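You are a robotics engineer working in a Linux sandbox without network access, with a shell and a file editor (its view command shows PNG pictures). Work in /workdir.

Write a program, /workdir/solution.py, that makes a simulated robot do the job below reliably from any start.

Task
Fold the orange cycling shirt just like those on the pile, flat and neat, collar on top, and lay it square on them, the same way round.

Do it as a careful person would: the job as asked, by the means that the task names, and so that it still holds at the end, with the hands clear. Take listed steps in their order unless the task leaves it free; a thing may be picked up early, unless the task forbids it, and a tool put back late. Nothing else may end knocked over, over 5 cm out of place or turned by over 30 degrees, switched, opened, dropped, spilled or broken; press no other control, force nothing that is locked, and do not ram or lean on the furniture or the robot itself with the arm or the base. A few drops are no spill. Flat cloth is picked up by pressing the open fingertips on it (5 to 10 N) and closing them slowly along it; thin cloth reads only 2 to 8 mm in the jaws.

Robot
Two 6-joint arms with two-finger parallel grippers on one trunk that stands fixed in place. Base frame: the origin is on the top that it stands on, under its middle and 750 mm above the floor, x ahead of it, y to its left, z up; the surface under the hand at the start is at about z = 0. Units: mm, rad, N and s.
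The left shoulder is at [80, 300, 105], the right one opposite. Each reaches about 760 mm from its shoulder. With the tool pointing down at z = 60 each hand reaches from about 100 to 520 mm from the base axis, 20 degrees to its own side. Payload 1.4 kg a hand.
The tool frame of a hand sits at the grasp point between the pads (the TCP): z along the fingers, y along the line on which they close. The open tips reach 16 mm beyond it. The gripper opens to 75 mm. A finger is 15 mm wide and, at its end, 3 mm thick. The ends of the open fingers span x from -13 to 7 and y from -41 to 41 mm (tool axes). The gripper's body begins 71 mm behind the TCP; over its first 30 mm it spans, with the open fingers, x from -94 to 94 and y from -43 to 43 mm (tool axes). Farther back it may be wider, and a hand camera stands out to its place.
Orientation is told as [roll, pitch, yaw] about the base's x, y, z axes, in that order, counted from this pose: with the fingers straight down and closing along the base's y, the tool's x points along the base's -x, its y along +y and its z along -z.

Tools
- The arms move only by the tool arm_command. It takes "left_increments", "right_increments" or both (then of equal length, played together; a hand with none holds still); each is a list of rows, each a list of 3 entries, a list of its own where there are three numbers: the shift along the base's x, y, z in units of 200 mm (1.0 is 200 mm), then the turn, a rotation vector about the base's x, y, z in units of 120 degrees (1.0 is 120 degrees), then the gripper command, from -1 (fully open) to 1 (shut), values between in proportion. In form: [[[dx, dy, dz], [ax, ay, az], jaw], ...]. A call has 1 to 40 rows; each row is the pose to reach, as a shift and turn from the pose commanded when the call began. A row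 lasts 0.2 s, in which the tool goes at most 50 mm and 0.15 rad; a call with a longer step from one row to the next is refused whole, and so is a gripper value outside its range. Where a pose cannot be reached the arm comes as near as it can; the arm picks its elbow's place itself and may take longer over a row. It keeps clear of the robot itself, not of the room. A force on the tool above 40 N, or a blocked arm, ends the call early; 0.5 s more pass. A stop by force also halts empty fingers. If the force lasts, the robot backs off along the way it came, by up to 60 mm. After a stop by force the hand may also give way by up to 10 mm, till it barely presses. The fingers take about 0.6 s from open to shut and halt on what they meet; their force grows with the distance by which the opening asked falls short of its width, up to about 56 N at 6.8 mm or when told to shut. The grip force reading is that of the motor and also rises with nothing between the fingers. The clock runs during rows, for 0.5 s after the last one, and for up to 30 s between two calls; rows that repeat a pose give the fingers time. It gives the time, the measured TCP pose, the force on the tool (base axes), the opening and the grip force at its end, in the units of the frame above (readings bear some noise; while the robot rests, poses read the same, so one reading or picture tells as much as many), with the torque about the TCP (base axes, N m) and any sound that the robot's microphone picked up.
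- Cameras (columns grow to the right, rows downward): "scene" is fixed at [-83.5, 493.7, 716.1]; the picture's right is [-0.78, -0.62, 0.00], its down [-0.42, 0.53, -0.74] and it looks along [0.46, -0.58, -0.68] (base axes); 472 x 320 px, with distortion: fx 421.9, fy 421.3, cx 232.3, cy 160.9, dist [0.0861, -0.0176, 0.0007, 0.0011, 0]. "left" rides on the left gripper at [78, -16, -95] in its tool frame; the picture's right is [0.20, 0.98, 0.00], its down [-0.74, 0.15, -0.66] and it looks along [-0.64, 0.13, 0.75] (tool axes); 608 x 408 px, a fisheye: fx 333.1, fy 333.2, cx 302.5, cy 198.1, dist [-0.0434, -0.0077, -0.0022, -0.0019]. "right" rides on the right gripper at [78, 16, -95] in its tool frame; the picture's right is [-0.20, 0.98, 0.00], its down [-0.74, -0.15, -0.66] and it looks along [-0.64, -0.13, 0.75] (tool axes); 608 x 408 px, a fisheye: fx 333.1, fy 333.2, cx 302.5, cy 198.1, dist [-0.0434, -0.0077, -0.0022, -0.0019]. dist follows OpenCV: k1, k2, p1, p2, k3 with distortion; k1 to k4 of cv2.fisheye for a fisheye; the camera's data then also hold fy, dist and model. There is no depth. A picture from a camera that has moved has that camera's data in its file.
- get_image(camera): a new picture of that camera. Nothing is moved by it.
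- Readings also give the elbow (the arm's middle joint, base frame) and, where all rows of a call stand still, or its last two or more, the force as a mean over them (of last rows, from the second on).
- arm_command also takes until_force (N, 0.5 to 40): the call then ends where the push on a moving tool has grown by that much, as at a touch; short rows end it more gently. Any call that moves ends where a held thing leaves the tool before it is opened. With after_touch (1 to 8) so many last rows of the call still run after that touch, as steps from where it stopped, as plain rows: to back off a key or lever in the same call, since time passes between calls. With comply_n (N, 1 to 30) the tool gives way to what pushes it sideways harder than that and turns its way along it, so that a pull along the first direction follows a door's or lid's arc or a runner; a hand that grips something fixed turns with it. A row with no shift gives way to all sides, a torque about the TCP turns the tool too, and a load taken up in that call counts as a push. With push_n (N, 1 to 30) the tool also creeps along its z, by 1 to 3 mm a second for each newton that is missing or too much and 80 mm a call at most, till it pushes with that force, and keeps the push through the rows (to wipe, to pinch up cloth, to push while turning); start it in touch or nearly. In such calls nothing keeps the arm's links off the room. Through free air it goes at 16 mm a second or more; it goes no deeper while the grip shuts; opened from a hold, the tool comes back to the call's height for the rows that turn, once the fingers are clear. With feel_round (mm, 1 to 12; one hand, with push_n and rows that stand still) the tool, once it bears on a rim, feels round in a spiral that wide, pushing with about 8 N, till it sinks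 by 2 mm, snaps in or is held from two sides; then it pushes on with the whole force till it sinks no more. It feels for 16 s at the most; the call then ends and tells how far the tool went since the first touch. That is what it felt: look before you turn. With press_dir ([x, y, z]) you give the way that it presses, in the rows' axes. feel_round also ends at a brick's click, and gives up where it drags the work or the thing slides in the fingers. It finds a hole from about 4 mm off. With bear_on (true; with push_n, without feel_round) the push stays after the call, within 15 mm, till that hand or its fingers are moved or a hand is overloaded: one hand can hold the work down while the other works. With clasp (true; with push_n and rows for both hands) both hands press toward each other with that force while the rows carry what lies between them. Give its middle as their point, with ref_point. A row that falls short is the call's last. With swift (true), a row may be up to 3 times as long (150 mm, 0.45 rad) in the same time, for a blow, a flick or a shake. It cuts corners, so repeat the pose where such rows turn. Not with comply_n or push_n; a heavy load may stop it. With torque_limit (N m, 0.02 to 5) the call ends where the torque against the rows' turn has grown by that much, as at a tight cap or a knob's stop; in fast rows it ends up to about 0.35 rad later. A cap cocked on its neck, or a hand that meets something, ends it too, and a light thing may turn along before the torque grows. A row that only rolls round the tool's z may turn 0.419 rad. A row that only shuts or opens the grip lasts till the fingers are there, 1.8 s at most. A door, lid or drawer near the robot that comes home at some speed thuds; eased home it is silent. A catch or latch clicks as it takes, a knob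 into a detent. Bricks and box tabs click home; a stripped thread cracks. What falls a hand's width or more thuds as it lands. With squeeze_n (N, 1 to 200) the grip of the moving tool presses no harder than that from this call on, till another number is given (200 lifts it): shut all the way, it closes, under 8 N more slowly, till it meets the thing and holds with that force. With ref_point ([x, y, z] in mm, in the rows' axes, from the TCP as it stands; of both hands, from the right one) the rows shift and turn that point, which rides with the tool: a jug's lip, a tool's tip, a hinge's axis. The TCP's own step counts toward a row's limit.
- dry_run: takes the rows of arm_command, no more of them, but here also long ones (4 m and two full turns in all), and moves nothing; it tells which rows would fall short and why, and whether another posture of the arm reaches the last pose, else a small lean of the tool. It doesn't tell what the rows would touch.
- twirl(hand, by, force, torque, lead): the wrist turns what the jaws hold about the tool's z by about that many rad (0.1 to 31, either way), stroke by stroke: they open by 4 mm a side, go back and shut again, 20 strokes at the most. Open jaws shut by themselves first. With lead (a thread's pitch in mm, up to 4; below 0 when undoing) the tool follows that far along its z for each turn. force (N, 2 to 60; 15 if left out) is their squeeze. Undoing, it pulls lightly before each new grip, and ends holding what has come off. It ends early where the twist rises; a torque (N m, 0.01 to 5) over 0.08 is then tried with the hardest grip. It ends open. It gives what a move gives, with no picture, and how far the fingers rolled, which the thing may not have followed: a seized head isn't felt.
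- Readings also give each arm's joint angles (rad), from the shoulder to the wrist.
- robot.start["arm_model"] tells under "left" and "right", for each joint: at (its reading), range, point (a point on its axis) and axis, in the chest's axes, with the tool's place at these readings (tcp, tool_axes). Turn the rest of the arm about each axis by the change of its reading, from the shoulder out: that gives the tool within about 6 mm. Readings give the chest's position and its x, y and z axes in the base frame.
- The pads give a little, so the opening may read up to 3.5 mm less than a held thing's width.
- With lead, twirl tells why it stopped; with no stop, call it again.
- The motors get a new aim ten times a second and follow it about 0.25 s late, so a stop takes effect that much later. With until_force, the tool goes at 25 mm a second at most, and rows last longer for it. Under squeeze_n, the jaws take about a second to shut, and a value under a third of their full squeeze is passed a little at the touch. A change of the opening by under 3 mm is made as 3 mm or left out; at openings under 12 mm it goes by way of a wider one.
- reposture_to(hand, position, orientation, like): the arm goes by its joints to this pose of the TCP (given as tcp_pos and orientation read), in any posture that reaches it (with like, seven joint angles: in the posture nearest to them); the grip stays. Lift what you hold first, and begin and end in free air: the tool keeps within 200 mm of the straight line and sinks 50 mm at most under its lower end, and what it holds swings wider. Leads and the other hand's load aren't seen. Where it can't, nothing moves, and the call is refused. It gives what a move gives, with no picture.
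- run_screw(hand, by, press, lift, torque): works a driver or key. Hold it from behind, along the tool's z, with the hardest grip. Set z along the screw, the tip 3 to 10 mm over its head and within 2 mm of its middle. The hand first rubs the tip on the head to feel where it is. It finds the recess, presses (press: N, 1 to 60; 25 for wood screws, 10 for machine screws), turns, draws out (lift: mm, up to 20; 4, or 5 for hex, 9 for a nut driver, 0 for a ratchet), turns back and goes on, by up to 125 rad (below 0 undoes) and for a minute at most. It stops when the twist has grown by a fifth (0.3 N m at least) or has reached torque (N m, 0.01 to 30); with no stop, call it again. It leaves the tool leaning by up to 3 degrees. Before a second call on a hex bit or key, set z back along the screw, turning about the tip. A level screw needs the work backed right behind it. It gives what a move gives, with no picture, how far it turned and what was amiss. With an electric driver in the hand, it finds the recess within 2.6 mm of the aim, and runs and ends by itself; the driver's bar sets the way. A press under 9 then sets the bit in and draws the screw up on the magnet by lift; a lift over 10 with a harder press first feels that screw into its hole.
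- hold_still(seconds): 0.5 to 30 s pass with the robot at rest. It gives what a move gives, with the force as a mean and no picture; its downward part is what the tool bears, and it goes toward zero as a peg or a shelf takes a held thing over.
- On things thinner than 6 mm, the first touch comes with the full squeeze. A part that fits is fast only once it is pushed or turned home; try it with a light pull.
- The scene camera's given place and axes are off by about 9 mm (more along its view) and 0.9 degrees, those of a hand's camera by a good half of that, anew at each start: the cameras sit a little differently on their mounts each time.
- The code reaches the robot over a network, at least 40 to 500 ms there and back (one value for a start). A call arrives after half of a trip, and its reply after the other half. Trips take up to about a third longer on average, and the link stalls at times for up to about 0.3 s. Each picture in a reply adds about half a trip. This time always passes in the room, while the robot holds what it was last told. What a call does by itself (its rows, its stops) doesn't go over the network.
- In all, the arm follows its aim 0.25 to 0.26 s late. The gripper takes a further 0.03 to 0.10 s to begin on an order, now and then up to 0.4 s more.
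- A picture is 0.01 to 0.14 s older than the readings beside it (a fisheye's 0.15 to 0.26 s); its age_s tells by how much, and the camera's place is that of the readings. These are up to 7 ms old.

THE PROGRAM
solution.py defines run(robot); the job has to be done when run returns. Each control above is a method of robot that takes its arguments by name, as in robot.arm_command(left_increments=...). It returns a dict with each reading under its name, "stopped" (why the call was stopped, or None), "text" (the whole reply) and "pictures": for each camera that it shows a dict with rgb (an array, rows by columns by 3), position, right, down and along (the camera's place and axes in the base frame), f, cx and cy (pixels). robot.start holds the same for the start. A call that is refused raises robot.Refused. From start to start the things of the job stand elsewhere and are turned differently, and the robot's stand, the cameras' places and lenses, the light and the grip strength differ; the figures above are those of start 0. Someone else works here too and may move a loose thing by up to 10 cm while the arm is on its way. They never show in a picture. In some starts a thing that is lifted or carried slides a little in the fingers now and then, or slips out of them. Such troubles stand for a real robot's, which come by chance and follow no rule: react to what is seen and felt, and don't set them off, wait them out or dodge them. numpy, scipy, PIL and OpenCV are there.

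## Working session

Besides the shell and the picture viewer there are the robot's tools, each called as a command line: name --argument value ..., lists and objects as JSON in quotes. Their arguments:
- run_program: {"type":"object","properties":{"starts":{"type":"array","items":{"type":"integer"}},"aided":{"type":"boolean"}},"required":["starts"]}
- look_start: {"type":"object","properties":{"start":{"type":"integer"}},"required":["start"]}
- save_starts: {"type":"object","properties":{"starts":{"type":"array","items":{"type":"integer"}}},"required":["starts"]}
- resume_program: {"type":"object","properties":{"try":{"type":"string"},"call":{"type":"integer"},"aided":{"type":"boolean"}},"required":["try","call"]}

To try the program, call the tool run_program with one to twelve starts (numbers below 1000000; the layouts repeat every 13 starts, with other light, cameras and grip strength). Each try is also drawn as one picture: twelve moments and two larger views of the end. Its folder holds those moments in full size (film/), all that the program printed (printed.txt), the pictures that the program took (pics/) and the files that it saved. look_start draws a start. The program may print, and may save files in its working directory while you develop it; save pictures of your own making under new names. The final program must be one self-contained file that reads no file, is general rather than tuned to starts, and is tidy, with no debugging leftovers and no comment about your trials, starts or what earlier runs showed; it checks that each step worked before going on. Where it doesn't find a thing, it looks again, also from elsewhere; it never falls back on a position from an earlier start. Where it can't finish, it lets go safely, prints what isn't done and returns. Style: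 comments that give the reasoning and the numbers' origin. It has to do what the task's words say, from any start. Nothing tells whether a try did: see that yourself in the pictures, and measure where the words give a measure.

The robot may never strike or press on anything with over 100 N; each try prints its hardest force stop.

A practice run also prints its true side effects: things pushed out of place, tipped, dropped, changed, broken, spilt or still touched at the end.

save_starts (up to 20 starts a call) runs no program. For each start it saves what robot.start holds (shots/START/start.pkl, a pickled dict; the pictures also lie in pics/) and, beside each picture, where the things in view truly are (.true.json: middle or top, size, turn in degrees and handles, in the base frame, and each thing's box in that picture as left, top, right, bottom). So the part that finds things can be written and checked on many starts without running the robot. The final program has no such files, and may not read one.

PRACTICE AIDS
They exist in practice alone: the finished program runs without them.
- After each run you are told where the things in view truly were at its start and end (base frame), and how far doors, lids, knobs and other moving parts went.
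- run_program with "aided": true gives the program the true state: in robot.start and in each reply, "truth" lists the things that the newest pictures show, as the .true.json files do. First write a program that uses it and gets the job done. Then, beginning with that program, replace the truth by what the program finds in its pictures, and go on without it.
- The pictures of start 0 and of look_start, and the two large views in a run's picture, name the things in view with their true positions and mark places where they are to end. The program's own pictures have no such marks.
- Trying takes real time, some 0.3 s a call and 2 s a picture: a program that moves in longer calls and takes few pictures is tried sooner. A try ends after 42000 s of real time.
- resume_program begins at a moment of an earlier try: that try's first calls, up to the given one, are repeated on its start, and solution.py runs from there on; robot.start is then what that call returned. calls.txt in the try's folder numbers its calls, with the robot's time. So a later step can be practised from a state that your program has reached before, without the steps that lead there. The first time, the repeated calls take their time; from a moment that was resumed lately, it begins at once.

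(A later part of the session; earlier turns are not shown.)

```bash
cd /workdir; cat src/d_job.py | head -520
```

```text
# ---------------------------------------------------------------- handling cloth

P = dict(vh=76, wide=8, apex=0.58, bulge=15, swing=(0.15, 0.4, 0.65, 0.88), sleeve_iron=20, push=10, slide_push=8,
         hem_apex=0.5, hem_open=30, hem_in=17, hem_inset=19, hem_short=18, hem_z=18, hem_iron=24, hem_step=35, hem_mirror=1,
         grip='collar', fold_open=44, fold_in=8, fold_inset=19, tilt=0.13, lay_slope=0.85, lay_back=10, lay_short=47, drop=14, lay_iron=22, lay_step=18,
         spread=2, relay=True, stop=False, push_z=0)

RING = np.array([toward(a) for a in np.arange(0, 6.2, 0.5)])
ONE_PLY = 1.55      # mm; a doubled ply reads 1.3 in the jaws, the shirt's two plies 2.4 or more


def arc(start, end, headings, height, z_end, shares, bulge=(0, 0)):
    """Goals that turn a flap over. Cloth does not stretch, so the tips must stay inside the half
    circle about the crease."""
    return [aim_at(start + (end - start) * f + np.sin(np.pi * f) * np.asarray(bulge),
                   10 + (z_end - 10) * f + (height - (10 + z_end) / 2) * np.sin(np.pi * f)**0.8,
                   headings[0] + (headings[1] - headings[0]) * f) for f in (*shares, 1.0)]


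def mirror(point, a, b):
    d = unit(np.subtract(b, a))
    return 2 * (a + d * ((np.asarray(point) - a) @ d)) - point


def part(ways, first, last=None):
    return {arm: postures[first:last] for arm, postures in ways.items()}


def step_of(ways, i):
    return {arm: way[i] for arm, way in ways.items()}


def level(shifts):
    return np.pad(np.atleast_2d(shifts), ((0, 0), (0, 1)))


def amend(ways, i, shifts):
    for arm, q in shifted(step_of(ways, i), level(shifts)).items():
        ways[arm][i] = q


def pressing(postures, newtons):
    return {arm: arm.pressed(q, newtons) for arm, q in postures.items()}


def hover(grips, opening):
    """Brings the open fingertips 55 mm over their grips. Of two hands, the one that is high
    over the work goes first."""
    over = shifted(grips, [0, 0, 55], True)
    high = shifted(over, [0, 0, 55])
    for arm in sorted(grips, key=lambda arm: -arm.tip()[0][2]):
        arm.travel(high[arm], opening=opening)
    if move(through(over), 40, opening):
        raise Trouble("a hand could not get down to the table")
    note("hover", *grips)


def set_down(grips):
    """Lowers the fingertips till they touch. Returns by how much each is higher than planned."""
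    # Leaning, the 20 mm wide tips touch with a corner.
    depths = [[0, 0, 10 * abs(arm.tip(q)[1][2, 0]) - 4] for arm, q in grips.items()]
    move(through(shifted(grips, depths, True)), 16, touching=True)
    return [[0, 0, arm.tip()[0][2] - arm.tip(q)[0][2]] for arm, q in grips.items()]


def pinch(grips, opening):
    """Presses the hovering fingertips on the cloth, closes them slowly and lifts a little.
    Tells whether each hand has more than one ply."""
    touch = shifted(grips, set_down(grips), True)
    rows = through(*(pressing(touch, P['push'] + 0.6 * (-1)**i) for i in range(15)))
    move(rows, 16, [opening] * 2 + list(np.linspace(opening, 0, 13)[1:]) + [0], touching=True)
    note("shut", *grips)
    move(through(shifted(grips, [0, 0, 24], True)), 14, 0)
    note("pinched", *grips)
    return holding(grips, ONE_PLY)


def holding(arms, least=0.5):
    return all(arm.read("finger_gap") > least for arm in arms)


def aimed(arms):
    return {arm: arm.aimed_posture() for arm in arms}


def rise(arms):
    """Up to 120 mm at least, from where a quick move clears the pile; two hands also draw apart."""
    now = aimed(arms)
    tips = np.array([arm.tip(q)[0] for arm, q in now.items()])
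    up = np.outer(np.maximum(45, 120 - tips[:, 2]), [0, 0, 1])
    move(through(shifted(now, up / 2), shifted(now, up + (tips - tips.mean(0)) * [0.25, 0.25, 0])), 35)


def let_go(arms, forward=(0, 0), opening=30, iron=0):
    """Opens while moving on by `forward` (one for all hands, or one each), so that no finger rakes
    the flap back, strokes it flat for another `iron` mm and rises."""
    now, forward = aimed(arms), level(forward)
    clear = forward + iron * np.array([unit(f) for f in forward])
    steps = [shifted(now, by) for by in (forward / 2, forward, clear, clear + [0, 0, 14])]
    move(through(*steps), 15, [opening / 2] + [opening] * 3)
    rise(arms)


def carry(ways, step, first=1, last=None, swift=False):
    """Moves held cloth along a part of the ways. Where a hand loses it, the hands go back the way
    they came, which lays the cloth as it was, and let go. Tells whether they got through."""
    arm = next(iter(ways))
    for _ in range(3):
        stopped = move(part(ways, first, last), step, 0, swift=swift)
        if not stopped and holding(ways):
            return True
        first += int(np.argmin([np.linalg.norm(arm.tip(q)[0] - arm.tip()[0]) for q in ways[arm][first:last]]))
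        note("stopped", stopped, first)
        if not holding(ways):
            break
    if any(holding([arm]) for arm in ways):
        move({arm: way[first:0:-1] + [shifted({arm: way[0]}, [0, 0, 12])[arm]] for arm, way in ways.items()}, 25, 0)
    let_go(ways)
    return False


def displacement(arm, expected, z, centre, radius):
    """How far the cloth's edges round `centre` lie from the expected ones, as a hovering hand's own
    camera sees them, or None if they are not there at all."""
    seen = arm.picture().edges_near(centre, radius, z)[::3]
    if len(seen) < 12:
        note("inplace", arm.hand, len(seen))
        return None
    tree = cKDTree(expected)
    # The small second term keeps the shift along a straight edge, which cannot be seen, at zero.
    fit = least_squares(lambda d: np.r_[tree.query(seen - d + 100)[0], 0.3 * (d - 100)], [100.0, 100.0], loss="cauchy", f_scale=4, diff_step=0.01)
    note("inplace", arm.hand, len(seen), fit.x - 100, float(np.median(fit.fun[:-2])))
    return fit.x - 100 if np.median(fit.fun[:-2]) < 5 and np.linalg.norm(fit.x - 100) < 28 else None


def trailed(arms, collar, outline):
    """Where the strip's collar end has trailed to, as each hand's own camera sees it: a frame for
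    each hand, or None. `outline` is that end's edge, in the frame `collar` where it is expected."""
    seen = [collar.local(arm.picture().edges_near(collar.world([-10, 0]), 170, 4))[::3] for arm in arms]
    seen, tree = [points[points[:, 0] < 95] for points in seen], cKDTree(outline)

    def frames(x):
        return [Frame(x[:2] + own, x[2]) for own in x[3:].reshape(2, 2)]

    def misfit(x):
        # The strip swings about its hem, and the cameras disagree by a few mm only.
        return np.r_[np.concatenate([tree.query(f.local(points))[0] for f, points in zip(frames(x), seen)]),
                     0.1 * x[0], 0.2 * (x[1] + 400 * x[2]), 0.8 * x[3:]]

    fit = min((least_squares(lambda x: misfit(x - 100), 100 + np.r_[u, v, -v / 400, 0, 0, 0, 0], loss="cauchy", f_scale=4, diff_step=[0.01, 0.01, 5e-5] + [0.01] * 4,
                             x_scale=[1, 1, 0.01, 1, 1, 1, 1], max_nfev=30) for u in (-15, 15) for v in (-25, 0, 25)), key=lambda fit: fit.cost)
    good = np.sum(fit.fun[:-6] < 4)
    note("trailed", [len(points) for points in seen], good, fit.x - 100)
    return [collar.moved(f.origin, f.angle) for f in frames(fit.x - 100)] if good > 25 and np.abs(fit.x[:2] - 100).max() < 55 else None


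def jaw_turn(arm, places, angles):
    """By how much the jaws must be turned off these bearings to pinch at these places. They have to be
    level, so a far hand can only lean about the line on which they close, and only with its wrist
    outward. It reaches 455 mm upright and, with that line across its reach, 85 mm more."""
    needed = np.arcsin(np.clip((arm.reach(places) - 460) / 85, 0, 1))
    off = arm.side * wrap(angles - bearing((places - arm.base).T))
    return arm.side * np.where(needed > 0, np.clip(needed - off, 0, np.pi / 2), 0)


# ---------------------------------------------------------------- making room

def placed(shape, origins, angles):
    """The shape's points for each of these origins and angles; a shape for each will do too."""
    c, s = np.cos(angles)[:, None], np.sin(angles)[:, None]
    shape = np.asarray(shape, float)
    return origins[:, None] + np.stack([c * shape[..., 0] - s * shape[..., 1], s * shape[..., 0] + c * shape[..., 1]], -1)


def candidates(xs, ys, degrees):
    x, y, a = (g.ravel() for g in np.meshgrid(xs, ys, np.radians(degrees)))
    return np.c_[x, y], a


def only(frame):
    return frame.origin[None], np.array([frame.angle])


def rim(length, width):
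    corners = box(length, width)
    return along_line(np.vstack([corners, corners[:1]]), 45)


def walked(frame, steps, share=1.0):
    """Where the strip is after a share of these steps: the u at which it is pressed, the u about
    which it turns, how far it is drawn along and by how much it turns."""
    _, pivot, far, by = steps.T
    by = share * by
    ahead = share * far * np.sinc(by / 2 / np.pi) * toward(frame.angle + by / 2)
    return frame.origin + (np.outer(frame.axes[0], pivot) + ahead - pivot * toward(frame.angle + by)).T, frame.angle + by


def best_step(frame, kinds, outcomes, cost):
    """The first of the one or two steps of these kinds that lead where `cost` is least, their own
    effort included, or None if it is best to stay."""
    plans = [(cost(*only(frame))[0], None)]
    ends, turns, efforts = outcomes(frame)
    for kind, end, angle, effort, left in zip(kinds, ends, turns, efforts, cost(ends, turns)):
        if np.isfinite(effort):
            then_ends, then_turns, then = outcomes(Frame(end, angle))
            plans.append((effort + min(left, 12 + (then + cost(then_ends, then_turns)).min()), kind))
    note("steps", float(plans[0][0]), float(min(p[0] for p in plans)))
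    return min(plans, key=lambda p: p[0])[1]


def pushed(pile, origins, angles, pushes, share=1.0, gap=0.0):
    """Where the pile and the fingertips are after a share of these pushes (bearing in the pile's frame,
    length, curvature). The fingers slip along its side, so it only goes ahead and in curves, like a cart."""
    way, far, bend = pushes.T
    by = share * far * bend
    chord = share * far * np.sinc(by / 2 / np.pi)
    origins = placed(np.c_[chord, 0 * chord][:, None], origins, angles + way + by / 2)[:, 0]
    # Friction resists a curve with the force times 6000 mm^2 (between the values for a slab that bears
    # evenly and at its corners) times the curvature; the fingertips stand that far off the middle.
    depth = np.where(np.abs(np.cos(way)) > 0.5, pile.length, pile.width) / 2 + 10 + gap
    return origins, angles + by, placed(np.c_[-depth, -6000 * bend][:, None], origins, angles + way + by)[:, 0]


class Job:
    def __init__(self, robot):
        self.robot = robot
        left, right = self.arms = [Arm(robot, hand) for hand in HANDS]
        left.other, right.other = right, left
        self.last = self.frame = self.shirt = self.pile = self.table = self.outline = self.packet = self.home = None
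        self.doubted = False

    # ------------------------------------------------------------ choosing arms

    def alone(self, arm):
        arm.other.park()
        self.last = arm
        return arm

    def one_hand(self, ways, level=1):
        """The postures of the arm that goes one of these ways with least strain."""
        plans = [plan({arm: way}, level) for arm in self.arms for way in ways
                 if max(arm.reach(goal[0][:2]) for goal in way) < 700]
        postures, cost = min(plans, key=lambda p: p[1] - 3 * (self.last in p[0]), default=(None, np.inf))
        if cost > 60:
            raise Trouble("the cloth is out of reach")
        note("plan", postures, cost)
        self.alone(*postures)
        return postures

    def two_hands(self, ways):
        """Both arms' postures for two ways side by side, the left one first."""
        postures, cost = plan(dict(zip(self.arms, ways)))
        note("plan", postures, cost)
        if cost > 75:
            raise Trouble("the cloth is out of the two hands' reach")
        return postures

    def strain(self, u, origins, angles, far=490, near=220):
        """By how many mm two hands side by side, at this u in each of these frames, are outside the zone
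        where they hardly need to lean: not too far, nor too near their own bases, the other arm's base or
        the mast, and with the right arm not swung outward."""
        grips = np.moveaxis(placed([(u, 70), (u, -70)], origins, angles), 1, 0)
        x, y = (grips[1] - self.arms[1].base).T
        excess = [-y - 0.1 * x]
        for arm, grip in zip(self.arms, grips):
            excess += [arm.reach(grip) - far, near - arm.reach(grip), near - 30 - arm.other.reach(grip), near - 50 - np.hypot(*grip.T)]
        return np.linalg.norm(np.maximum(excess, 0), axis=0)

    # ------------------------------------------------------------ looking

    def look(self, region, side=0):
        arm = min(self.arms, key=lambda arm: arm.reach(region.mean(0)) - 120 * (arm is self.last))
        return self.alone(arm).look(region, side)

    def survey(self):
        views = [View(self.robot.start["pictures"][arm.hand], arm) for arm in self.arms]
        seen = np.vstack([view.shirt_outline(2.5) for view in views])
        middle = np.clip(np.median(seen, axis=0), [330, -260], [430, 260]) if len(seen) else np.array([350.0, 0])
        views.append(self.look(middle + 250 * RING))
        near = self.last
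        frame, misfit = find_flat_shirt(views[-1].shirt_outline(2.5))
        outline = frame.world(along_line(Shirt().outline, 60))
        for arm in sorted(self.arms, key=lambda a: a is not near):
            self.alone(arm)
            if arm is not near:
                views.append(arm.look(outline))
            first = np.sign(arm.posture()[5])
            # One view from low down, with the wrist as it is when it pinches.
            middle = frame.world([200, 0]) - arm.base
            out = np.clip((np.linalg.norm(middle) - 420) / 400, 0, 0.6)
            arm.travel(np.array([-arm.side * bearing(middle), 0.1 + out, 1.5 - out, 1.43, np.pi / 2, 0]))
            views.append(arm.picture())
            views.append(arm.look(outline, -first))
        self.frame, self.shirt, misfit = calibrate(views, frame)
        note("calibrated", self, misfit)
        self.find_pile(views)
        self.table = Table(views, self.pile)
        note("table", self)

    def find_pile(self, views):
        """Looks where the views hint at a pile, then all over the table, and adds its views to them."""
        places, tried = [(300, y) for y in (0, 250, -250, 480, -480)] + [(500, y) for y in (200, -200)], []
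        for _ in range(10):
            hints = [np.median(view.on_plane(rays, 30), axis=0) for view in views[::-1] if view.shut
                     for rays, _ in pile_edges(view) if len(rays) > 100]
            fresh = [np.array(p, float) for p in hints + places if p[0] > 120 and min(arm.reach(p) for arm in self.arms) < 560
                     and all(np.linalg.norm(p - old) > 60 for old in tried)]
            if not fresh:
                break
            tried.append(fresh[0])
            views.append(self.look(fresh[0] + 190 * RING))
            rays = pile_edge(views[-1], 30)
            if rays is not None:
                middle = fit_packet(views[-1].on_plane(rays, 30))[0].origin
                views.append(self.last.look(middle + 170 * RING, -np.sign(self.last.posture()[5])))
                other = pile_edge(views[-1], 30)
                if other is not None:
                    height = pile_height(views[-2:], (rays, other), self.shirt)
                    self.pile = Packet(*fit_packet(views[-1].on_plane(other, height - 10))[:3], height)
                    for arm in self.arms:
                        arm.pile = self.pile
                    note("pile", self)
                    return
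        raise Trouble("the pile of folded shirts was not found")

    def watch_pile(self):
        for radius in (170, 280):
            view = self.look(self.pile.frame.origin + radius * RING)
            rays = pile_edge(view, self.pile.height - 10)
            if rays is not None:
                self.pile.frame = fit_packet(view.on_plane(rays, self.pile.height - 10))[0]
                note("pile", self, view)
                return
        raise Trouble("the pile is no longer to be seen")

    def see_shirt(self, region, z):
        """Finds the whole outline of the orange cloth, if need be from elsewhere."""
        side, middle = 0, region.mean(0)
        for wider in (1, 1.2, 1.6):
            view = self.look(middle + wider * (region - middle), side)
            edge = view.shirt_edge()
            if edge is not None:
                self.outline = view.on_plane(edge[0][edge[1]], z)
                if edge[1].mean() > 0.8 or wider > 1.5:
                    return view
                middle = (self.outline.min(0) + self.outline.max(0)) / 2
                region = region - region.mean(0) + middle
            side = -np.sign(self.last.posture()[5])
        raise Trouble("the orange shirt is no longer to be seen")

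    def watch(self, folded=()):
        """Looks at the shirt from above and brings its frame up to date. The marks are the edges that
        folding leaves in place: collar, mid-hem and any unfolded side."""
        shirt, wide = self.shirt, 150 if len(folded) == 2 else 260
        view = self.see_shirt(self.frame.world([(u, v) for u in (-30, 120, 280, shirt.length + 20) for v in (-wide, 0, wide)]), 4)
        marks = [along_line(np.vstack([shirt.half[3::-1], shirt.half[1:4] * [1, -1]]), 3),
                 along_line([(shirt.length, -60), (shirt.length, 60)], 6)]
        marks += [along_line(shirt.half[4:] * [1, side], 25) for side in (1, -1) if side not in folded]
        self.frame, share = follow(self.frame, np.vstack(marks), self.outline)
        note("watch", self, view, share)

    def watch_packet(self):
        packet = self.packet
        view = self.see_shirt(packet.frame.origin + 170 * RING, packet.height + 9)
        self.packet = fit_box(self.outline, packet.frame)
        self.packet.height = packet.height
        note("packet", self, view)

    # ------------------------------------------------------------ folding

    def take(self, ways, opening, expected, z=4, shares=(1, 0.5)):
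        """Pinches the cloth at the start of the ways, or else leaves it and says so. Each hand first
        makes up for what its camera and its readings show it to be off."""
        grips = step_of(ways, 0)
        hover(grips, opening)
        shifts = [displacement(arm, expected, z, arm.tip()[0][:2], 120) for arm in grips]
        # Someone may have moved the cloth. If a fresh look has just confirmed its place, that counts.
        self.doubted = any(shift is None for shift in shifts) and not self.doubted
        if self.doubted:
            rise(ways)
            return False
        shifts = np.array([(0 if shift is None else shift) + limit((arm.tip(q)[0] - arm.tip()[0])[:2], 10)
                           for shift, (arm, q) in zip(shifts, grips.items())])
        ways.update({arm: [q] + ways[arm][1:] for arm, q in shifted(grips, level(shifts), True).items()})
        for i, share in enumerate(shares, 1):
            amend(ways, i, share * shifts)
        grips = step_of(ways, 0)
        move(through(shifted(grips, [0, 0, 32], True)), 30)
        if not pinch(grips, opening):
            move(through(shifted(grips, [0, 0, 12])), 14)
            let_go(ways, opening=opening)
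            return False
        return True

    def fold_sleeve(self, side, attempt):
        """Pinches a sleeve by its cuff and swings it, and the shirt's side with it, over the back."""
        f, cuff = self.frame, self.shirt.cuff * [1, side]
        inward = -side * normal(unit(cuff[1] - cuff[0]))
        crease = np.array([(0, side * (self.pile.width / 2 + P['wide'])), (self.shirt.length, side * P['vh'])])
        held = cuff.mean(0) + 20 * inward + (0, 0, 14, -14)[attempt] * unit(cuff[1] - cuff[0])
        outward = mirror(held + inward, *crease) - mirror(held, *crease)
        target = mirror(held, *crease) + 22 * outward
        heading = f.angle + bearing(inward)
        way = arc(f.world(held), f.world(target), (heading, heading + wrap(bearing(-outward) - bearing(inward))),
                  P['apex'] * np.linalg.norm(target - held) / 2, 14, P['swing'], P['bulge'] * f.axes[0])
        ways = self.one_hand([[aim_at(f.world(held), 2, heading)] + way])
        if not (self.take(ways, 30, f.world(along_line(self.shirt.outline, 1))) and carry(ways, 125, 1, -1, True) and carry(ways, 20, len(way))):
            return False
        note("laid", *ways)
        let_go(ways, -15 * outward @ f.axes, 24, P['sleeve_iron'])
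        return True

    def slide(self, paths, z, firsts):
        """Slides the cloth with two fingertips pressed on it, through the frames of one of these paths,
        with the jaws at one of the angles `firsts` to them."""
        ways = [[aim_at(f.origin, z, f.angle + first) for f in path] for path in paths for first in firsts]
        ways = self.one_hand(ways, 9)
        (arm, way), = ways.items()
        hover({arm: way[0]}, 74)
        higher = set_down({arm: way[0]})
        steps = [shifted({arm: q}, higher, True) for q in way]
        move(through(*(pressing(step, P['slide_push']) for step in steps[:1] + steps)), 16, touching=True)
        note("laid", arm)
        # The soft wrist trails its aim; making up for that at the end brings the load to its goal.
        tip, tool = arm.tip()
        wanted, wanted_tool = arm.tip(steps[-1][arm])
        heading = 2 * bearing(wanted_tool[:, 1]) - bearing(tool[:, 1])
        beyond = solve({arm: (wanted + at(limit((wanted - tip)[:2], 25), 0), heading, wanted_tool[:, 2])}, steps[-1], True)[0]
        move(through(pressing(beyond, P['slide_push'])), 10, touching=True)
        here = {arm: arm.posture()}
        move(through(pressing(here, P['slide_push'] / 2), shifted(here, [0, 0, 25]), shifted(here, [0, 0, 110])), 30)

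    def hem_strain(self, origins, angles):
        """`strain` for folding a strip whose collar lies so, and how far the hands then best draw it
        away from the robot between pinching its hem and folding."""
        hem, pulls = self.shirt.length - P['hem_in'], np.arange(10, 111, 10)
        later = [self.strain(hem + pull, origins, angles, 590) + self.strain(pull + P['hem_short'] - 20 - P['hem_iron'], origins, angles, 540, 190)
                 + 0.05 * pull for pull in pulls]
        askew = sum(np.abs(jaw_turn(arm, placed([(hem, arm.side * 70)], origins, angles)[:, 0], angles)) for arm in self.arms)
        return self.strain(hem, origins, angles, 510) + 25 * askew + np.min(later, axis=0), pulls[np.argmin(later, axis=0)]

    def walk_strip(self):
        """Takes a step toward a free place where both hands reach both ends of the strip, if that is
        worth it. Slid by its middle it would buckle, so it is swung and drawn by one end at a time,
        about the place where the table's friction lets it turn of itself."""
        f, length = self.frame, self.shirt.length
        edge = rim(length + 10, 185) + [length / 2 - 8, 0]
        kinds = np.array([(press, pivot, np.sign(press - pivot) * far, by) for press, pivot in ((120, 350), (310, 78))
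                          for far in range(0, 161, 20) for by in np.radians(np.arange(-45, 46, 5))])

        def outcomes(frame):
            fine = np.min([arm.reach(frame.world(kinds[:, :1] * [1, 0])) for arm in self.arms], axis=0) < 490
            for share in (0.5, 1):
                ends, turns = walked(frame, kinds, share)
                points = placed(edge, ends, turns)
                fine &= (self.table.margin(points).min(1) > 0) & (self.pile.distance(points).min(1) > 25)
            return ends, turns, np.where(fine, 22 + 0.04 * np.abs(kinds[:, 2]) + 20 * np.abs(kinds[:, 3]), np.inf)

        def cost(origins, angles):
            return self.hem_strain(origins, angles)[0] + np.maximum(50 - self.pile.distance(placed(edge, origins, angles)).min(1), 0)

        kind = best_step(f, kinds, outcomes, cost)
        if kind is None:
            return False
        path = [Frame(*(x[0] for x in walked(f, kind[None], share))) for share in np.linspace(0, 1, 5)]
        note("goal", kind * [1, 1, 1, 57.3], path[-1].origin, float(np.degrees(path[-1].angle)))
        self.slide([[frame.moved([kind[0], 0]) for frame in path]], 4, (0, 0.5, -0.5, np.pi / 2))
        self.frame = path[-1]
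        return True

    def hem_ways(self):
        """The hands' ways for the half fold, the collar's frame and how far it is drawn along. A slide
        may leave the strip bent, so each end is measured for itself."""
        u, length = self.frame.local(self.outline)[:, 0], self.shirt.length
        collar = square_up(self.outline[u < 0.55 * length], self.frame)
        collar = collar.moved([end_at(collar.local(self.outline), 0, -1), 0])
        hem = square_up(self.outline[u > 0.55 * length], self.frame.moved([length - 20, 0]))
        local = hem.local(self.outline)
        left, right = side_lines(local[u > 0.55 * length])
        half = (left[1] - right[1]) / 2 - P['hem_inset']
        pull = self.hem_strain(*only(collar))[1][0]
        helds = [hem.world([end_at(local, arm.side * half, 1) - P['hem_in'], arm.side * half]) for arm in self.arms]
        far = collar.local(helds)[:, 0].mean()
        note("strip", collar.origin, float(np.degrees(collar.angle)), *collar.seen(hem), float(half), pull, [int(np.degrees(jaw_turn(a, h, hem.angle))) for a, h in zip(self.arms, helds)])
        ways = []
        for arm, held in zip(self.arms, helds):
            askew = float(jaw_turn(arm, held, hem.angle))
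            # Closing along the strip, the inner finger has itself drawn it on by half the opening.
            own = hem.local(held)[0] - hem.local(helds)[:, 0].mean() + P['hem_open'] / 2 * (1 - np.cos(askew))
            drawn, target = collar.world([(far + own + pull, arm.side * half), (pull - 5 + P['hem_short'], arm.side * half)])
            headings = collar.angle + askew, collar.angle - P['hem_mirror'] * askew
            ways.append([aim_at(held, 2, hem.angle + askew), aim_at(drawn - (pull - 3) * collar.axes[0], 24, headings[0]), aim_at(drawn, 22, headings[0])]
                        + arc(drawn, target, headings, P['hem_apex'] * length / 2, P['hem_z'], (0.1, 0.3, 0.55, 0.8, 0.93)))
        return ways, collar, pull - 5

    def fold_in_half(self):
        """Pinches the hem by its corners, draws the strip straight and lays the hem on the shoulders."""
        ways, collar, drawn = self.hem_ways()
        ways, outline = self.two_hands(ways), collar.local(self.outline)
        if not (self.take(ways, P['hem_open'], self.outline, 4, (1, 1, 1, 0.7, 0.4)) and carry(ways, 20, 1, 3)):
            return False
        self.frame = collar = collar.moved([drawn, 0])
        if not carry(ways, P['hem_step'], 3, 7):
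            return False
        note("apex", *ways)
        # Just short of the shoulders, the hands look where those have got to.
        frames = trailed(self.arms, collar, outline[outline[:, 0] < 150])
        if frames:
            for i in (7, 8):
                tips = [arm.tip(ways[arm][i])[0][:2] for arm in self.arms]
                amend(ways, i, [f.world(collar.local(tip)) - tip for f, tip in zip(frames, tips)])
            collar = frames[0]
        if not carry(ways, 20, 7):
            return False
        note("laid", *ways)
        let_go(ways, -15 * collar.axes[0], 18, P['hem_iron'])
        self.packet = Packet(collar.moved([100, 0]), 0, 0)
        return True
```

```bash
cd /workdir; sed -n 520,720p src/d_job.py; cat dev/hooks.py dev/var.py
```

```text
        return True

    # ------------------------------------------------------------ stacking

    def lay_strain(self, origins, angles):
        """`strain` over a pile that stands so, from where the hanging shirt touches it to where the hands let go."""
        half = self.pile.length / 2
        if P['grip'] == 'collar':
            return self.strain(half + 5, origins, angles, 490) + self.strain(10 - half, origins, angles, 500, 190)
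        return self.strain(half - 15, origins, angles, 510) + self.strain(-half - 10, origins, angles, 500, 185)

    def best_push(self, cost, shirt=None):
        """The push that best brings the pile toward a place that `cost` finds good, clear of the shirt,
        or None if the pile is best left alone."""
        pile = self.pile
        kinds = np.array(list(itertools.product(np.arange(4) * np.pi / 2, np.r_[20:120:20, 120:400:30], np.arange(-3, 3.1, 1) / 1000)))

        def outcomes(frame):
            fine = np.ones(len(kinds), bool)
            for share, gap in ((0, 30), (0.5, 0), (1, 0)):
                ends, turns, tips = pushed(pile, frame.origin[None], np.full(len(kinds), frame.angle), kinds, share, gap)
                fine &= np.abs(np.min([arm.reach(tips) for arm in self.arms], axis=0) - 375) < 165
                corners = placed(box(pile.length, pile.width), ends, turns)
                fine &= self.table.margin(corners).min(1) > 10 * (share > 0) - 10
                if shirt:
                    fine &= (shirt.distance(corners).min(1) > 25) & (shirt.distance(ends) > pile.width / 2 + 25) & (shirt.distance(tips) > 60)
            return ends, turns, np.where(fine, 8 + 0.04 * kinds[:, 1] + 1500 * np.abs(kinds[:, 2]), np.inf)

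        return best_step(pile.frame, kinds, outcomes, cost)

    def push_pile(self, kind):
        """Pushes the pile by its lowest shirt's edge."""
        pile, f = self.pile, self.pile.frame
        way = []
        for share, gap in [(0, 30)] + [(s, 0) for s in np.linspace(0, 1, 6)]:
            (end,), (angle,), (tip,) = pushed(pile, *only(f), kind[None], share, gap)
            ahead = toward(angle + kind[0])
            way.append(aim_at(tip, P['push_z'], bearing(ahead) + np.pi / 2, 0.5 * ahead))
        note("goal", kind * [2 / np.pi, 1, 1000], end, float(np.degrees(wrap(angle))))
        pile.frame = Frame(end, angle)
        ways = self.one_hand([way], 7)
        hover(shifted(step_of(ways, 0), [0, 0, 20]), 74)
        move(ways, 18, touching=True)
        back = shifted(step_of(ways, -1), at(-25 * ahead, 0))
        move(through(back, shifted(back, [0, 0, 110])), 30)

    def pile_in_reach(self):
        note('laystrain', self.lay_strain(*only(self.pile.frame)))
        return self.lay_strain(*only(self.pile.frame))[0] < P.get('lay_ok', 110)

    def draw_pile_near(self):
        """Brings the pile within both hands' reach, if it is not."""
        for _ in range(4):
            kind = None if self.pile_in_reach() else self.best_push(self.lay_strain, self.packet)
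            if kind is None:
                return
            self.push_pile(kind)
            self.watch_pile()

    def put_pile_back(self):
        """Pushes the pile home, following it by the shirt on top."""
        def away(origins, angles):
            return np.linalg.norm(origins - self.home.origin, axis=1) + 90 * np.abs(wrap(angles - self.home.angle))

        under = self.packet.frame.seen(self.pile.frame)
        for _ in range(4):
            kind = None if away(*only(self.pile.frame))[0] < 28 else self.best_push(away)
            if kind is None:
                return
            self.push_pile(kind)
            self.packet.frame = self.pile.frame
            self.watch_packet()
            self.pile.frame = self.packet.frame.moved(*under)

    def turn_round(self):
        """Turns the folded shirt fold first to the robot, on a free place that both hands reach. Hanging
        from there and laid down away from the robot, it comes to lie the other side up, as the pile does."""
        packet = self.packet
        # A far pile will be drawn to the middle, on its own side; the shirt makes room for that.
        pile = self.pile.frame if self.pile_in_reach() else Frame([330, 90 * np.sign(self.pile.frame.origin[1])], 0)
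        radius = np.hypot(packet.length, packet.width) / 2
        origins, angles = candidates(np.arange(250, 480, 10), np.arange(-300, 301, 10), np.arange(-30, 41, 5))
        room = np.minimum(self.table.margin(origins) + 10, self.pile.distance(origins, pile) - 20)
        grip = self.strain(packet.length / 2 - 20, origins, angles, 430, 250) if P['grip'] == 'collar' else self.strain(-packet.length / 2, origins, angles, 450, 250)
        cost = (grip + 5 * np.maximum(radius - room, 0)
                + 0.1 * np.linalg.norm(origins - packet.frame.origin, axis=1) + 30 * np.abs(wrap(angles - pile.angle)))
        goal = Frame(origins[np.argmin(cost)], angles[np.argmin(cost)] + np.pi)
        note("goal", goal.origin, float(np.degrees(goal.angle)), float(cost.min()))
        least = wrap(goal.angle - packet.frame.angle)
        paths = [[packet.frame.between(goal, min(1, 1.5 * s), swing * s) for s in np.linspace(0, 1, 7)]
                 for swing in (least, least - 2 * np.pi * np.sign(least)) if abs(swing) < 3.9]
        self.slide(paths, 6, (np.pi / 2, np.pi / 4, -np.pi / 4, 0))
        packet.frame = goal

    def lay_ways(self, aim):
        packet, height = self.packet, self.pile.height
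        frame, outward = packet.frame, 1
        if P['grip'] == 'collar':
            frame, aim, outward = frame.moved([0, 0], np.pi), aim.moved([0, 0], np.pi), -1
        local = frame.local(self.outline)
        near_end = local[local[:, 0] > packet.length / 2 - 60, 1]
        middle, half = (near_end.max() + near_end.min()) / 2, max(np.ptp(near_end) / 2 - P['fold_inset'], 60)
        corners = np.array([(end_at(local, v, 1) - P['fold_in'], v) for v in (middle + half, middle - half)])
        note("corners", corners.ravel())
        if P['grip'] == 'collar':
            corners[:, 0] = corners[:, 0].mean()
        corners = frame.world(corners)
        fold = Frame(corners.mean(0), bearing(corners[0] - corners[1]) - np.pi / 2)
        facing = np.sign(np.cos(fold.angle - aim.angle))
        swing = wrap(aim.angle - fold.angle + (facing < 0) * np.pi)
        hang, end = packet.length - P['lay_short'], packet.length / 2 - P['lay_short']
        top, first, lifted = height + hang + 28, end - hang - P['lay_back'], fold.moved([-0.3 * hang, 0])
        ways = []
        for side in (facing * outward, -facing * outward):
            v = side * (half + P['spread'])
            way = [aim_at(fold.world([0, side * half]), packet.height + 2, fold.angle, [-P['tilt'], -0.25 * side] @ fold.axes)]
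            steps = [(fold.between(lifted, s**1.5, 0), packet.height + 20 + (top - packet.height - 20) * s) for s in (0.15, 0.55, 1)]
            steps += [(lifted.between(aim.moved([first, 0]), s, swing * s), top) for s in (0.33, 0.67, 1)]
            for s in (0.1, 0.35, 0.55, 0.75, 0.9, 1):
                z = height + P['drop'] + hang * (P['lay_slope'] * (1 - s) + (1 - P['lay_slope']) * np.sqrt(1 - s * s))
                steps.append((Frame(aim.world([first + (end - first) * s, 0]), fold.angle + swing), z))
            ways.append(way + [aim_at(f.world([0, v]), z, f.angle, -0.25 * side * f.axes[1]) for f, z in steps])
        return ways

    def lay(self, aim):
        """Lifts the folded shirt by the corners of its fold and lays it on the pile, in the frame `aim`."""
        packet = self.packet
        ways = self.two_hands(self.lay_ways(aim))
        if not (self.take(ways, P['fold_open'], self.outline, packet.height + 9, (1, 1, 0.5)) and carry(ways, 28, 1, 4) and carry(ways, 22, 4, 7)):
            return False
        note("apex", *ways)
        if not carry(ways, P['lay_step'], 7):
            return False
        note("laid", *ways)
        let_go(ways, (-16 if P['grip'] == 'collar' else 16) * aim.axes[0], 34, P['lay_iron'])
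        self.packet = Packet(aim, packet.length, packet.width, self.pile.height)
        return True

    def misfit(self):
        """By how much the shirt's edges miss the pile's at the most."""
        local, pile = self.pile.frame.local(self.outline), self.pile
        ends = [end_at(local, v, way) - way * pile.length / 2 for way in (-1, 1) for v in (-50, 50)]
        sides = [end_at(local[:, ::-1], u, way) - way * pile.width / 2 for way in (-1, 1) for u in (-70, 0, 80)]
        note("misfit", np.round(ends), np.round(sides), *self.pile.frame.seen(self.packet.frame))
        return np.abs(ends + sides).max()

    def stack(self):
        aim = self.pile.frame
        for _ in range(4):
            if self.lay(aim):
                break
            self.watch_packet()
        else:
            raise Trouble("the folded shirt could not be lifted")
        self.watch_packet()
        if self.misfit() > 18 and P['relay'] and self.lay(aim):
            self.watch_packet()
            self.misfit()

    def run(self):
        self.survey()
        folded = []
        for side in (1, -1):
            for attempt in range(4):
                if folded or attempt:
                    self.watch(folded)
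                if self.fold_sleeve(side, attempt):
                    break
            else:
                raise Trouble("a sleeve could not be pinched")
            folded.append(side)
        self.watch(folded)
        for _ in range(4):
            if not self.walk_strip():
                break
            self.watch(folded)
        for attempt in range(4):
            if self.fold_in_half():
                break
            self.watch(folded)
        else:
            raise Trouble("the hem could not be pinched")
        self.watch_pile()
        self.home = self.pile.frame
        self.watch_packet()
        self.turn_round()
        self.draw_pile_near()
        self.watch_packet()
        self.stack()
        if not P['stop']:
            self.put_pile_back()
            for arm in self.arms:
                arm.park()


def run(robot):
    job = Job(robot)
    try:
        job.run()
    except Trouble as trouble:
        print("Not done:", trouble)


# ======================= development only =======================
import warnings; warnings.simplefilter('ignore')
import time as _time, pickle as _pickle, traceback as _tb
_S = dict(n=0, t0=_time.time(), views=[], job=None)
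def _log(*a):
    with open('log.txt', 'a') as f: print(*a, file=f)
def _top(view, frame, z, ur, vr, res=1.0):
    U, V = np.meshgrid(np.arange(*ur, res), np.arange(*vr, res), indexing='ij')
    xy = frame.world(np.stack([U, V], -1)); c, A = view.pose()
    uv = project(view.lens, (np.dstack([xy, np.full(U.shape, z)]) - c) @ A.T).astype(np.float32)
    im = cv2.remap(np.ascontiguousarray(view.rgb[:, :, ::-1]), uv[..., 0], uv[..., 1], cv2.INTER_CUBIC)
    for u in range(-200, 600, 50):
        for v in range(-300, 301, 50):
            cv2.circle(im, (int((v - vr[0]) / res), int((u - ur[0]) / res)), 1, (255, 0, 0) if u and v else (0, 160, 0), -1)
    return im
def _save(im, tag):
    _S['n'] += 1; cv2.imwrite(f"v{_S['n']:02d}_{tag}.jpg", im, [1, 93])
def _keep(tag, view, frame):
    _S['views'].append(dict(tag=tag, hand=view.arm.hand, lens=view.lens, pose=view.pose(), shut=view.shut, origin=frame.origin, angle=frame.angle))
    _pickle.dump(_S['views'], open('views.pkl', 'wb'))
_S['moves'] = []
def _detail(w):
    A, B = w
    for qa, qb in zip(w[A], w[B]):
        (pa, Ta), (pb, Tb) = A.tip(qa), B.tip(qb); v = unit(pa - pb); g0 = (np.zeros(3), 0, np.zeros(3))
        sa, sb = A.misfit(qa, g0, 0)[1], B.misfit(qb, g0, 0)[1]
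        g = np.linalg.norm(sa[:, None] - sb, axis=-1) - A.RADII[:, None] - A.RADII
        d = lambda T: '%3.0f/%3.0f cam%4.1f' % (np.degrees(np.arcsin(T[:, 2] @ v)), np.degrees(np.arcsin(T[:2, 2] @ -normal(v))), T[:, 0] @ v)
        _log('  PLANDETAIL', np.round(pa), np.round(pb), 'sep %.0f gap %.0f' % (np.linalg.norm(pa - pb), g.min()), np.unravel_index(g.argmin(), g.shape)[0], np.unravel_index(g.argmin(), g.shape)[1], d(Ta), d(Tb), np.round(qa, 1), np.round(qb, 1))
    return True
def note(what, *a):
    r = np.round; job = _S['job']
    if what in ('hover', 'shut', 'pinched', 'apex', 'laid'):
        if what == 'pinched': _log('GAP', job.stage, *[x.read('finger_gap') for x in a])
        if what in SNAP.get(job.stage, ()):
            for arm in a:
                v = arm.picture(); _keep(what, v, job.frame); _save(v.rgb[:, :, ::-1], job.stage + '_' + what + arm.hand[0])
            if what in ('apex', 'laid') and job.stage in SCENE: _save(job.robot.get_image(camera='scene')['pictures']['scene']['rgb'][:, :, ::-1], job.stage + '_' + what + 'S')
    elif what == 'moved':
        arm, rows, aim, o = a; tip, tool = arm.tip(); err = arm.read_pose()[0] - aim[0]; R = arm.reading
        _S['moves'].append(dict(hand=arm.hand, aim=aim, q=arm.posture() - arm.offsets, F=arm.read('wrist_force'), T=arm.read('wrist_torque'), o=o, text=R.get('text'), n=len(rows)))
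        _pickle.dump(_S['moves'], open('moves.pkl', 'wb'))
        _log(f" t={R['time']:.1f} {arm.hand[0]} n={len(rows)} tip {r(tip)} err {r(err)} lean {np.degrees(np.arccos(-tool[2,2])):.0f} hd {np.degrees(bearing(tool[:,1])):.0f} F {arm.read('wrist_force')} gap {arm.read('finger_gap')} q {r(arm.posture(),1)}", 'sw' if o else '', R['stopped'] or '', 'SHORT '+R['text'].split('arm can:')[1].split(chr(10))[0][:110] if 'arm can:' in R.get('text','') else '')
        if R['stopped'] and 'held thing' not in R['stopped']: print('stop', job.stage, R['stopped'][15:70])
    elif what == 'plan' and len(a[0]) == 2: _detail(a[0]); _log('PLAN lr', round(a[1], 1))
    elif what == 'plan':
        _log('PLAN', ''.join(x.hand[0] for x in a[0]), round(a[1], 1))
        for arm, way in a[0].items():
            for q in way: tip, T = arm.tip(q); _log('  PLANDETAIL', r(tip), 'reach %.0f lean %.0f hd %.0f' % (arm.reach(tip[:2]), np.degrees(np.arccos(-T[2, 2])), np.degrees(bearing(T[:, 1]))), r(q, 2))
    elif what == 'calibrated': _log('CAL', r(job.frame.origin), r(np.degrees(job.frame.angle), 1), r(job.shirt.corner), r(a[1], 2), [r(np.degrees(x.offsets), 1) for x in job.arms])
    elif what == 'pile': p = job.pile; _log('PILE', r(p.frame.origin), r(np.degrees(p.frame.angle), 1), r(p.length), r(p.width), p.height); a[1:] and _keep(what, a[1], p.frame)
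    elif what == 'table': _save(np.clip(job.table.margins*1.5+(job.table.margins>0)*60,0,255).astype(np.uint8)[::-1,::-1].repeat(2,0).repeat(2,1), 'table')
    elif what == 'watch':
        _log('WATCH', a[1].arm.hand, r(job.frame.origin), r(np.degrees(job.frame.angle), 1), r(a[2], 2)); _keep(what, a[1], job.frame)
        _save(_top(a[1], job.frame, 6, (-50, 470), (-190, 190)), 'top')
    elif what == 'packet':
        p = job.packet; _log('PACKET', a[1].arm.hand, r(p.frame.origin), r(np.degrees(p.frame.angle), 1), r(p.length), r(p.width)); _keep(what, a[1], p.frame)
        if not p.height: _save(_top(a[1], p.frame, 12, (-160, 160), (-150, 150), .7), 'pack')
        else: _save(_top(a[1], job.pile.frame, 52, (-160, 160), (-150, 150), .7), 'final')
    elif what == 'final':
        _keep(what, a[1], job.pile.frame); _save(_top(a[1], job.pile.frame, 55, (-160, 160), (-150, 150), .7), 'final')
    else: _log(what.upper(), *[r(x, 2) if isinstance(x, (np.ndarray, float)) else x for x in a])
def _staged(name):
    fn = getattr(Job, name)
    def g(self, *a, **k):
        self.stage = name; _log('==', name); out = fn(self, *a, **k)
        if out is False and name != 'tuck_in': _log('FAILED', name)
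        return out
    setattr(Job, name, g)
for _n in ('survey', 'fold_sleeve', 'slide', 'fold_in_half', 'lay', 'push_pile'): _staged(_n)
_init = Job.__init__
def _init2(self, robot): _init(self, robot); _S['job'] = self
Job.__init__ = _init2
_run = run
def run(robot):
    if 'truth' in robot.start:
        neck = [t for t in robot.start['truth'] if 'orange' in t['name']][0]['neck']
        key = {78: 0, 94: 1 if neck[1] > 20 else 3, 71: 2, 301: 4, 268: 5, 293: 6, 75: 7, 82: 8, 86: 9, 290: 10, 273: 11, 291: 12}[int(neck[0])]
        P.update(VARIANTS.get(key, {})); _log('VARIANT', VARIANTS.get(key))
    try: _run(robot)
    except Exception: _log(_tb.format_exc()); print(_tb.format_exc()[-120:])
    _log('real', round(_time.time() - _S['t0']))
SNAP=dict(fold_in_half=('laid',), lay=('pinched','apex','laid')); SCENE=()
_Y=dict(grip='fold', hem_short=40, lay_short=33, drop=12, lay_iron=16, fold_inset=26, relay=False)
_X=dict(relay=False)
VARIANTS={0:_X, 1:dict(_X, hem_short=26), 2:dict(_X, fold_open=56, fold_in=14, lay_short=52), 3:dict(_X, hem_short=10), 7:dict(_X, drop=22, fold_inset=26), 8:_Y,
          4:_X, 5:_Y, 6:dict(_X, hem_mirror=0), 10:dict(_X, hem_short=26), 11:dict(_X, fold_open=56, fold_in=14, lay_short=52), 12:_Y}
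```

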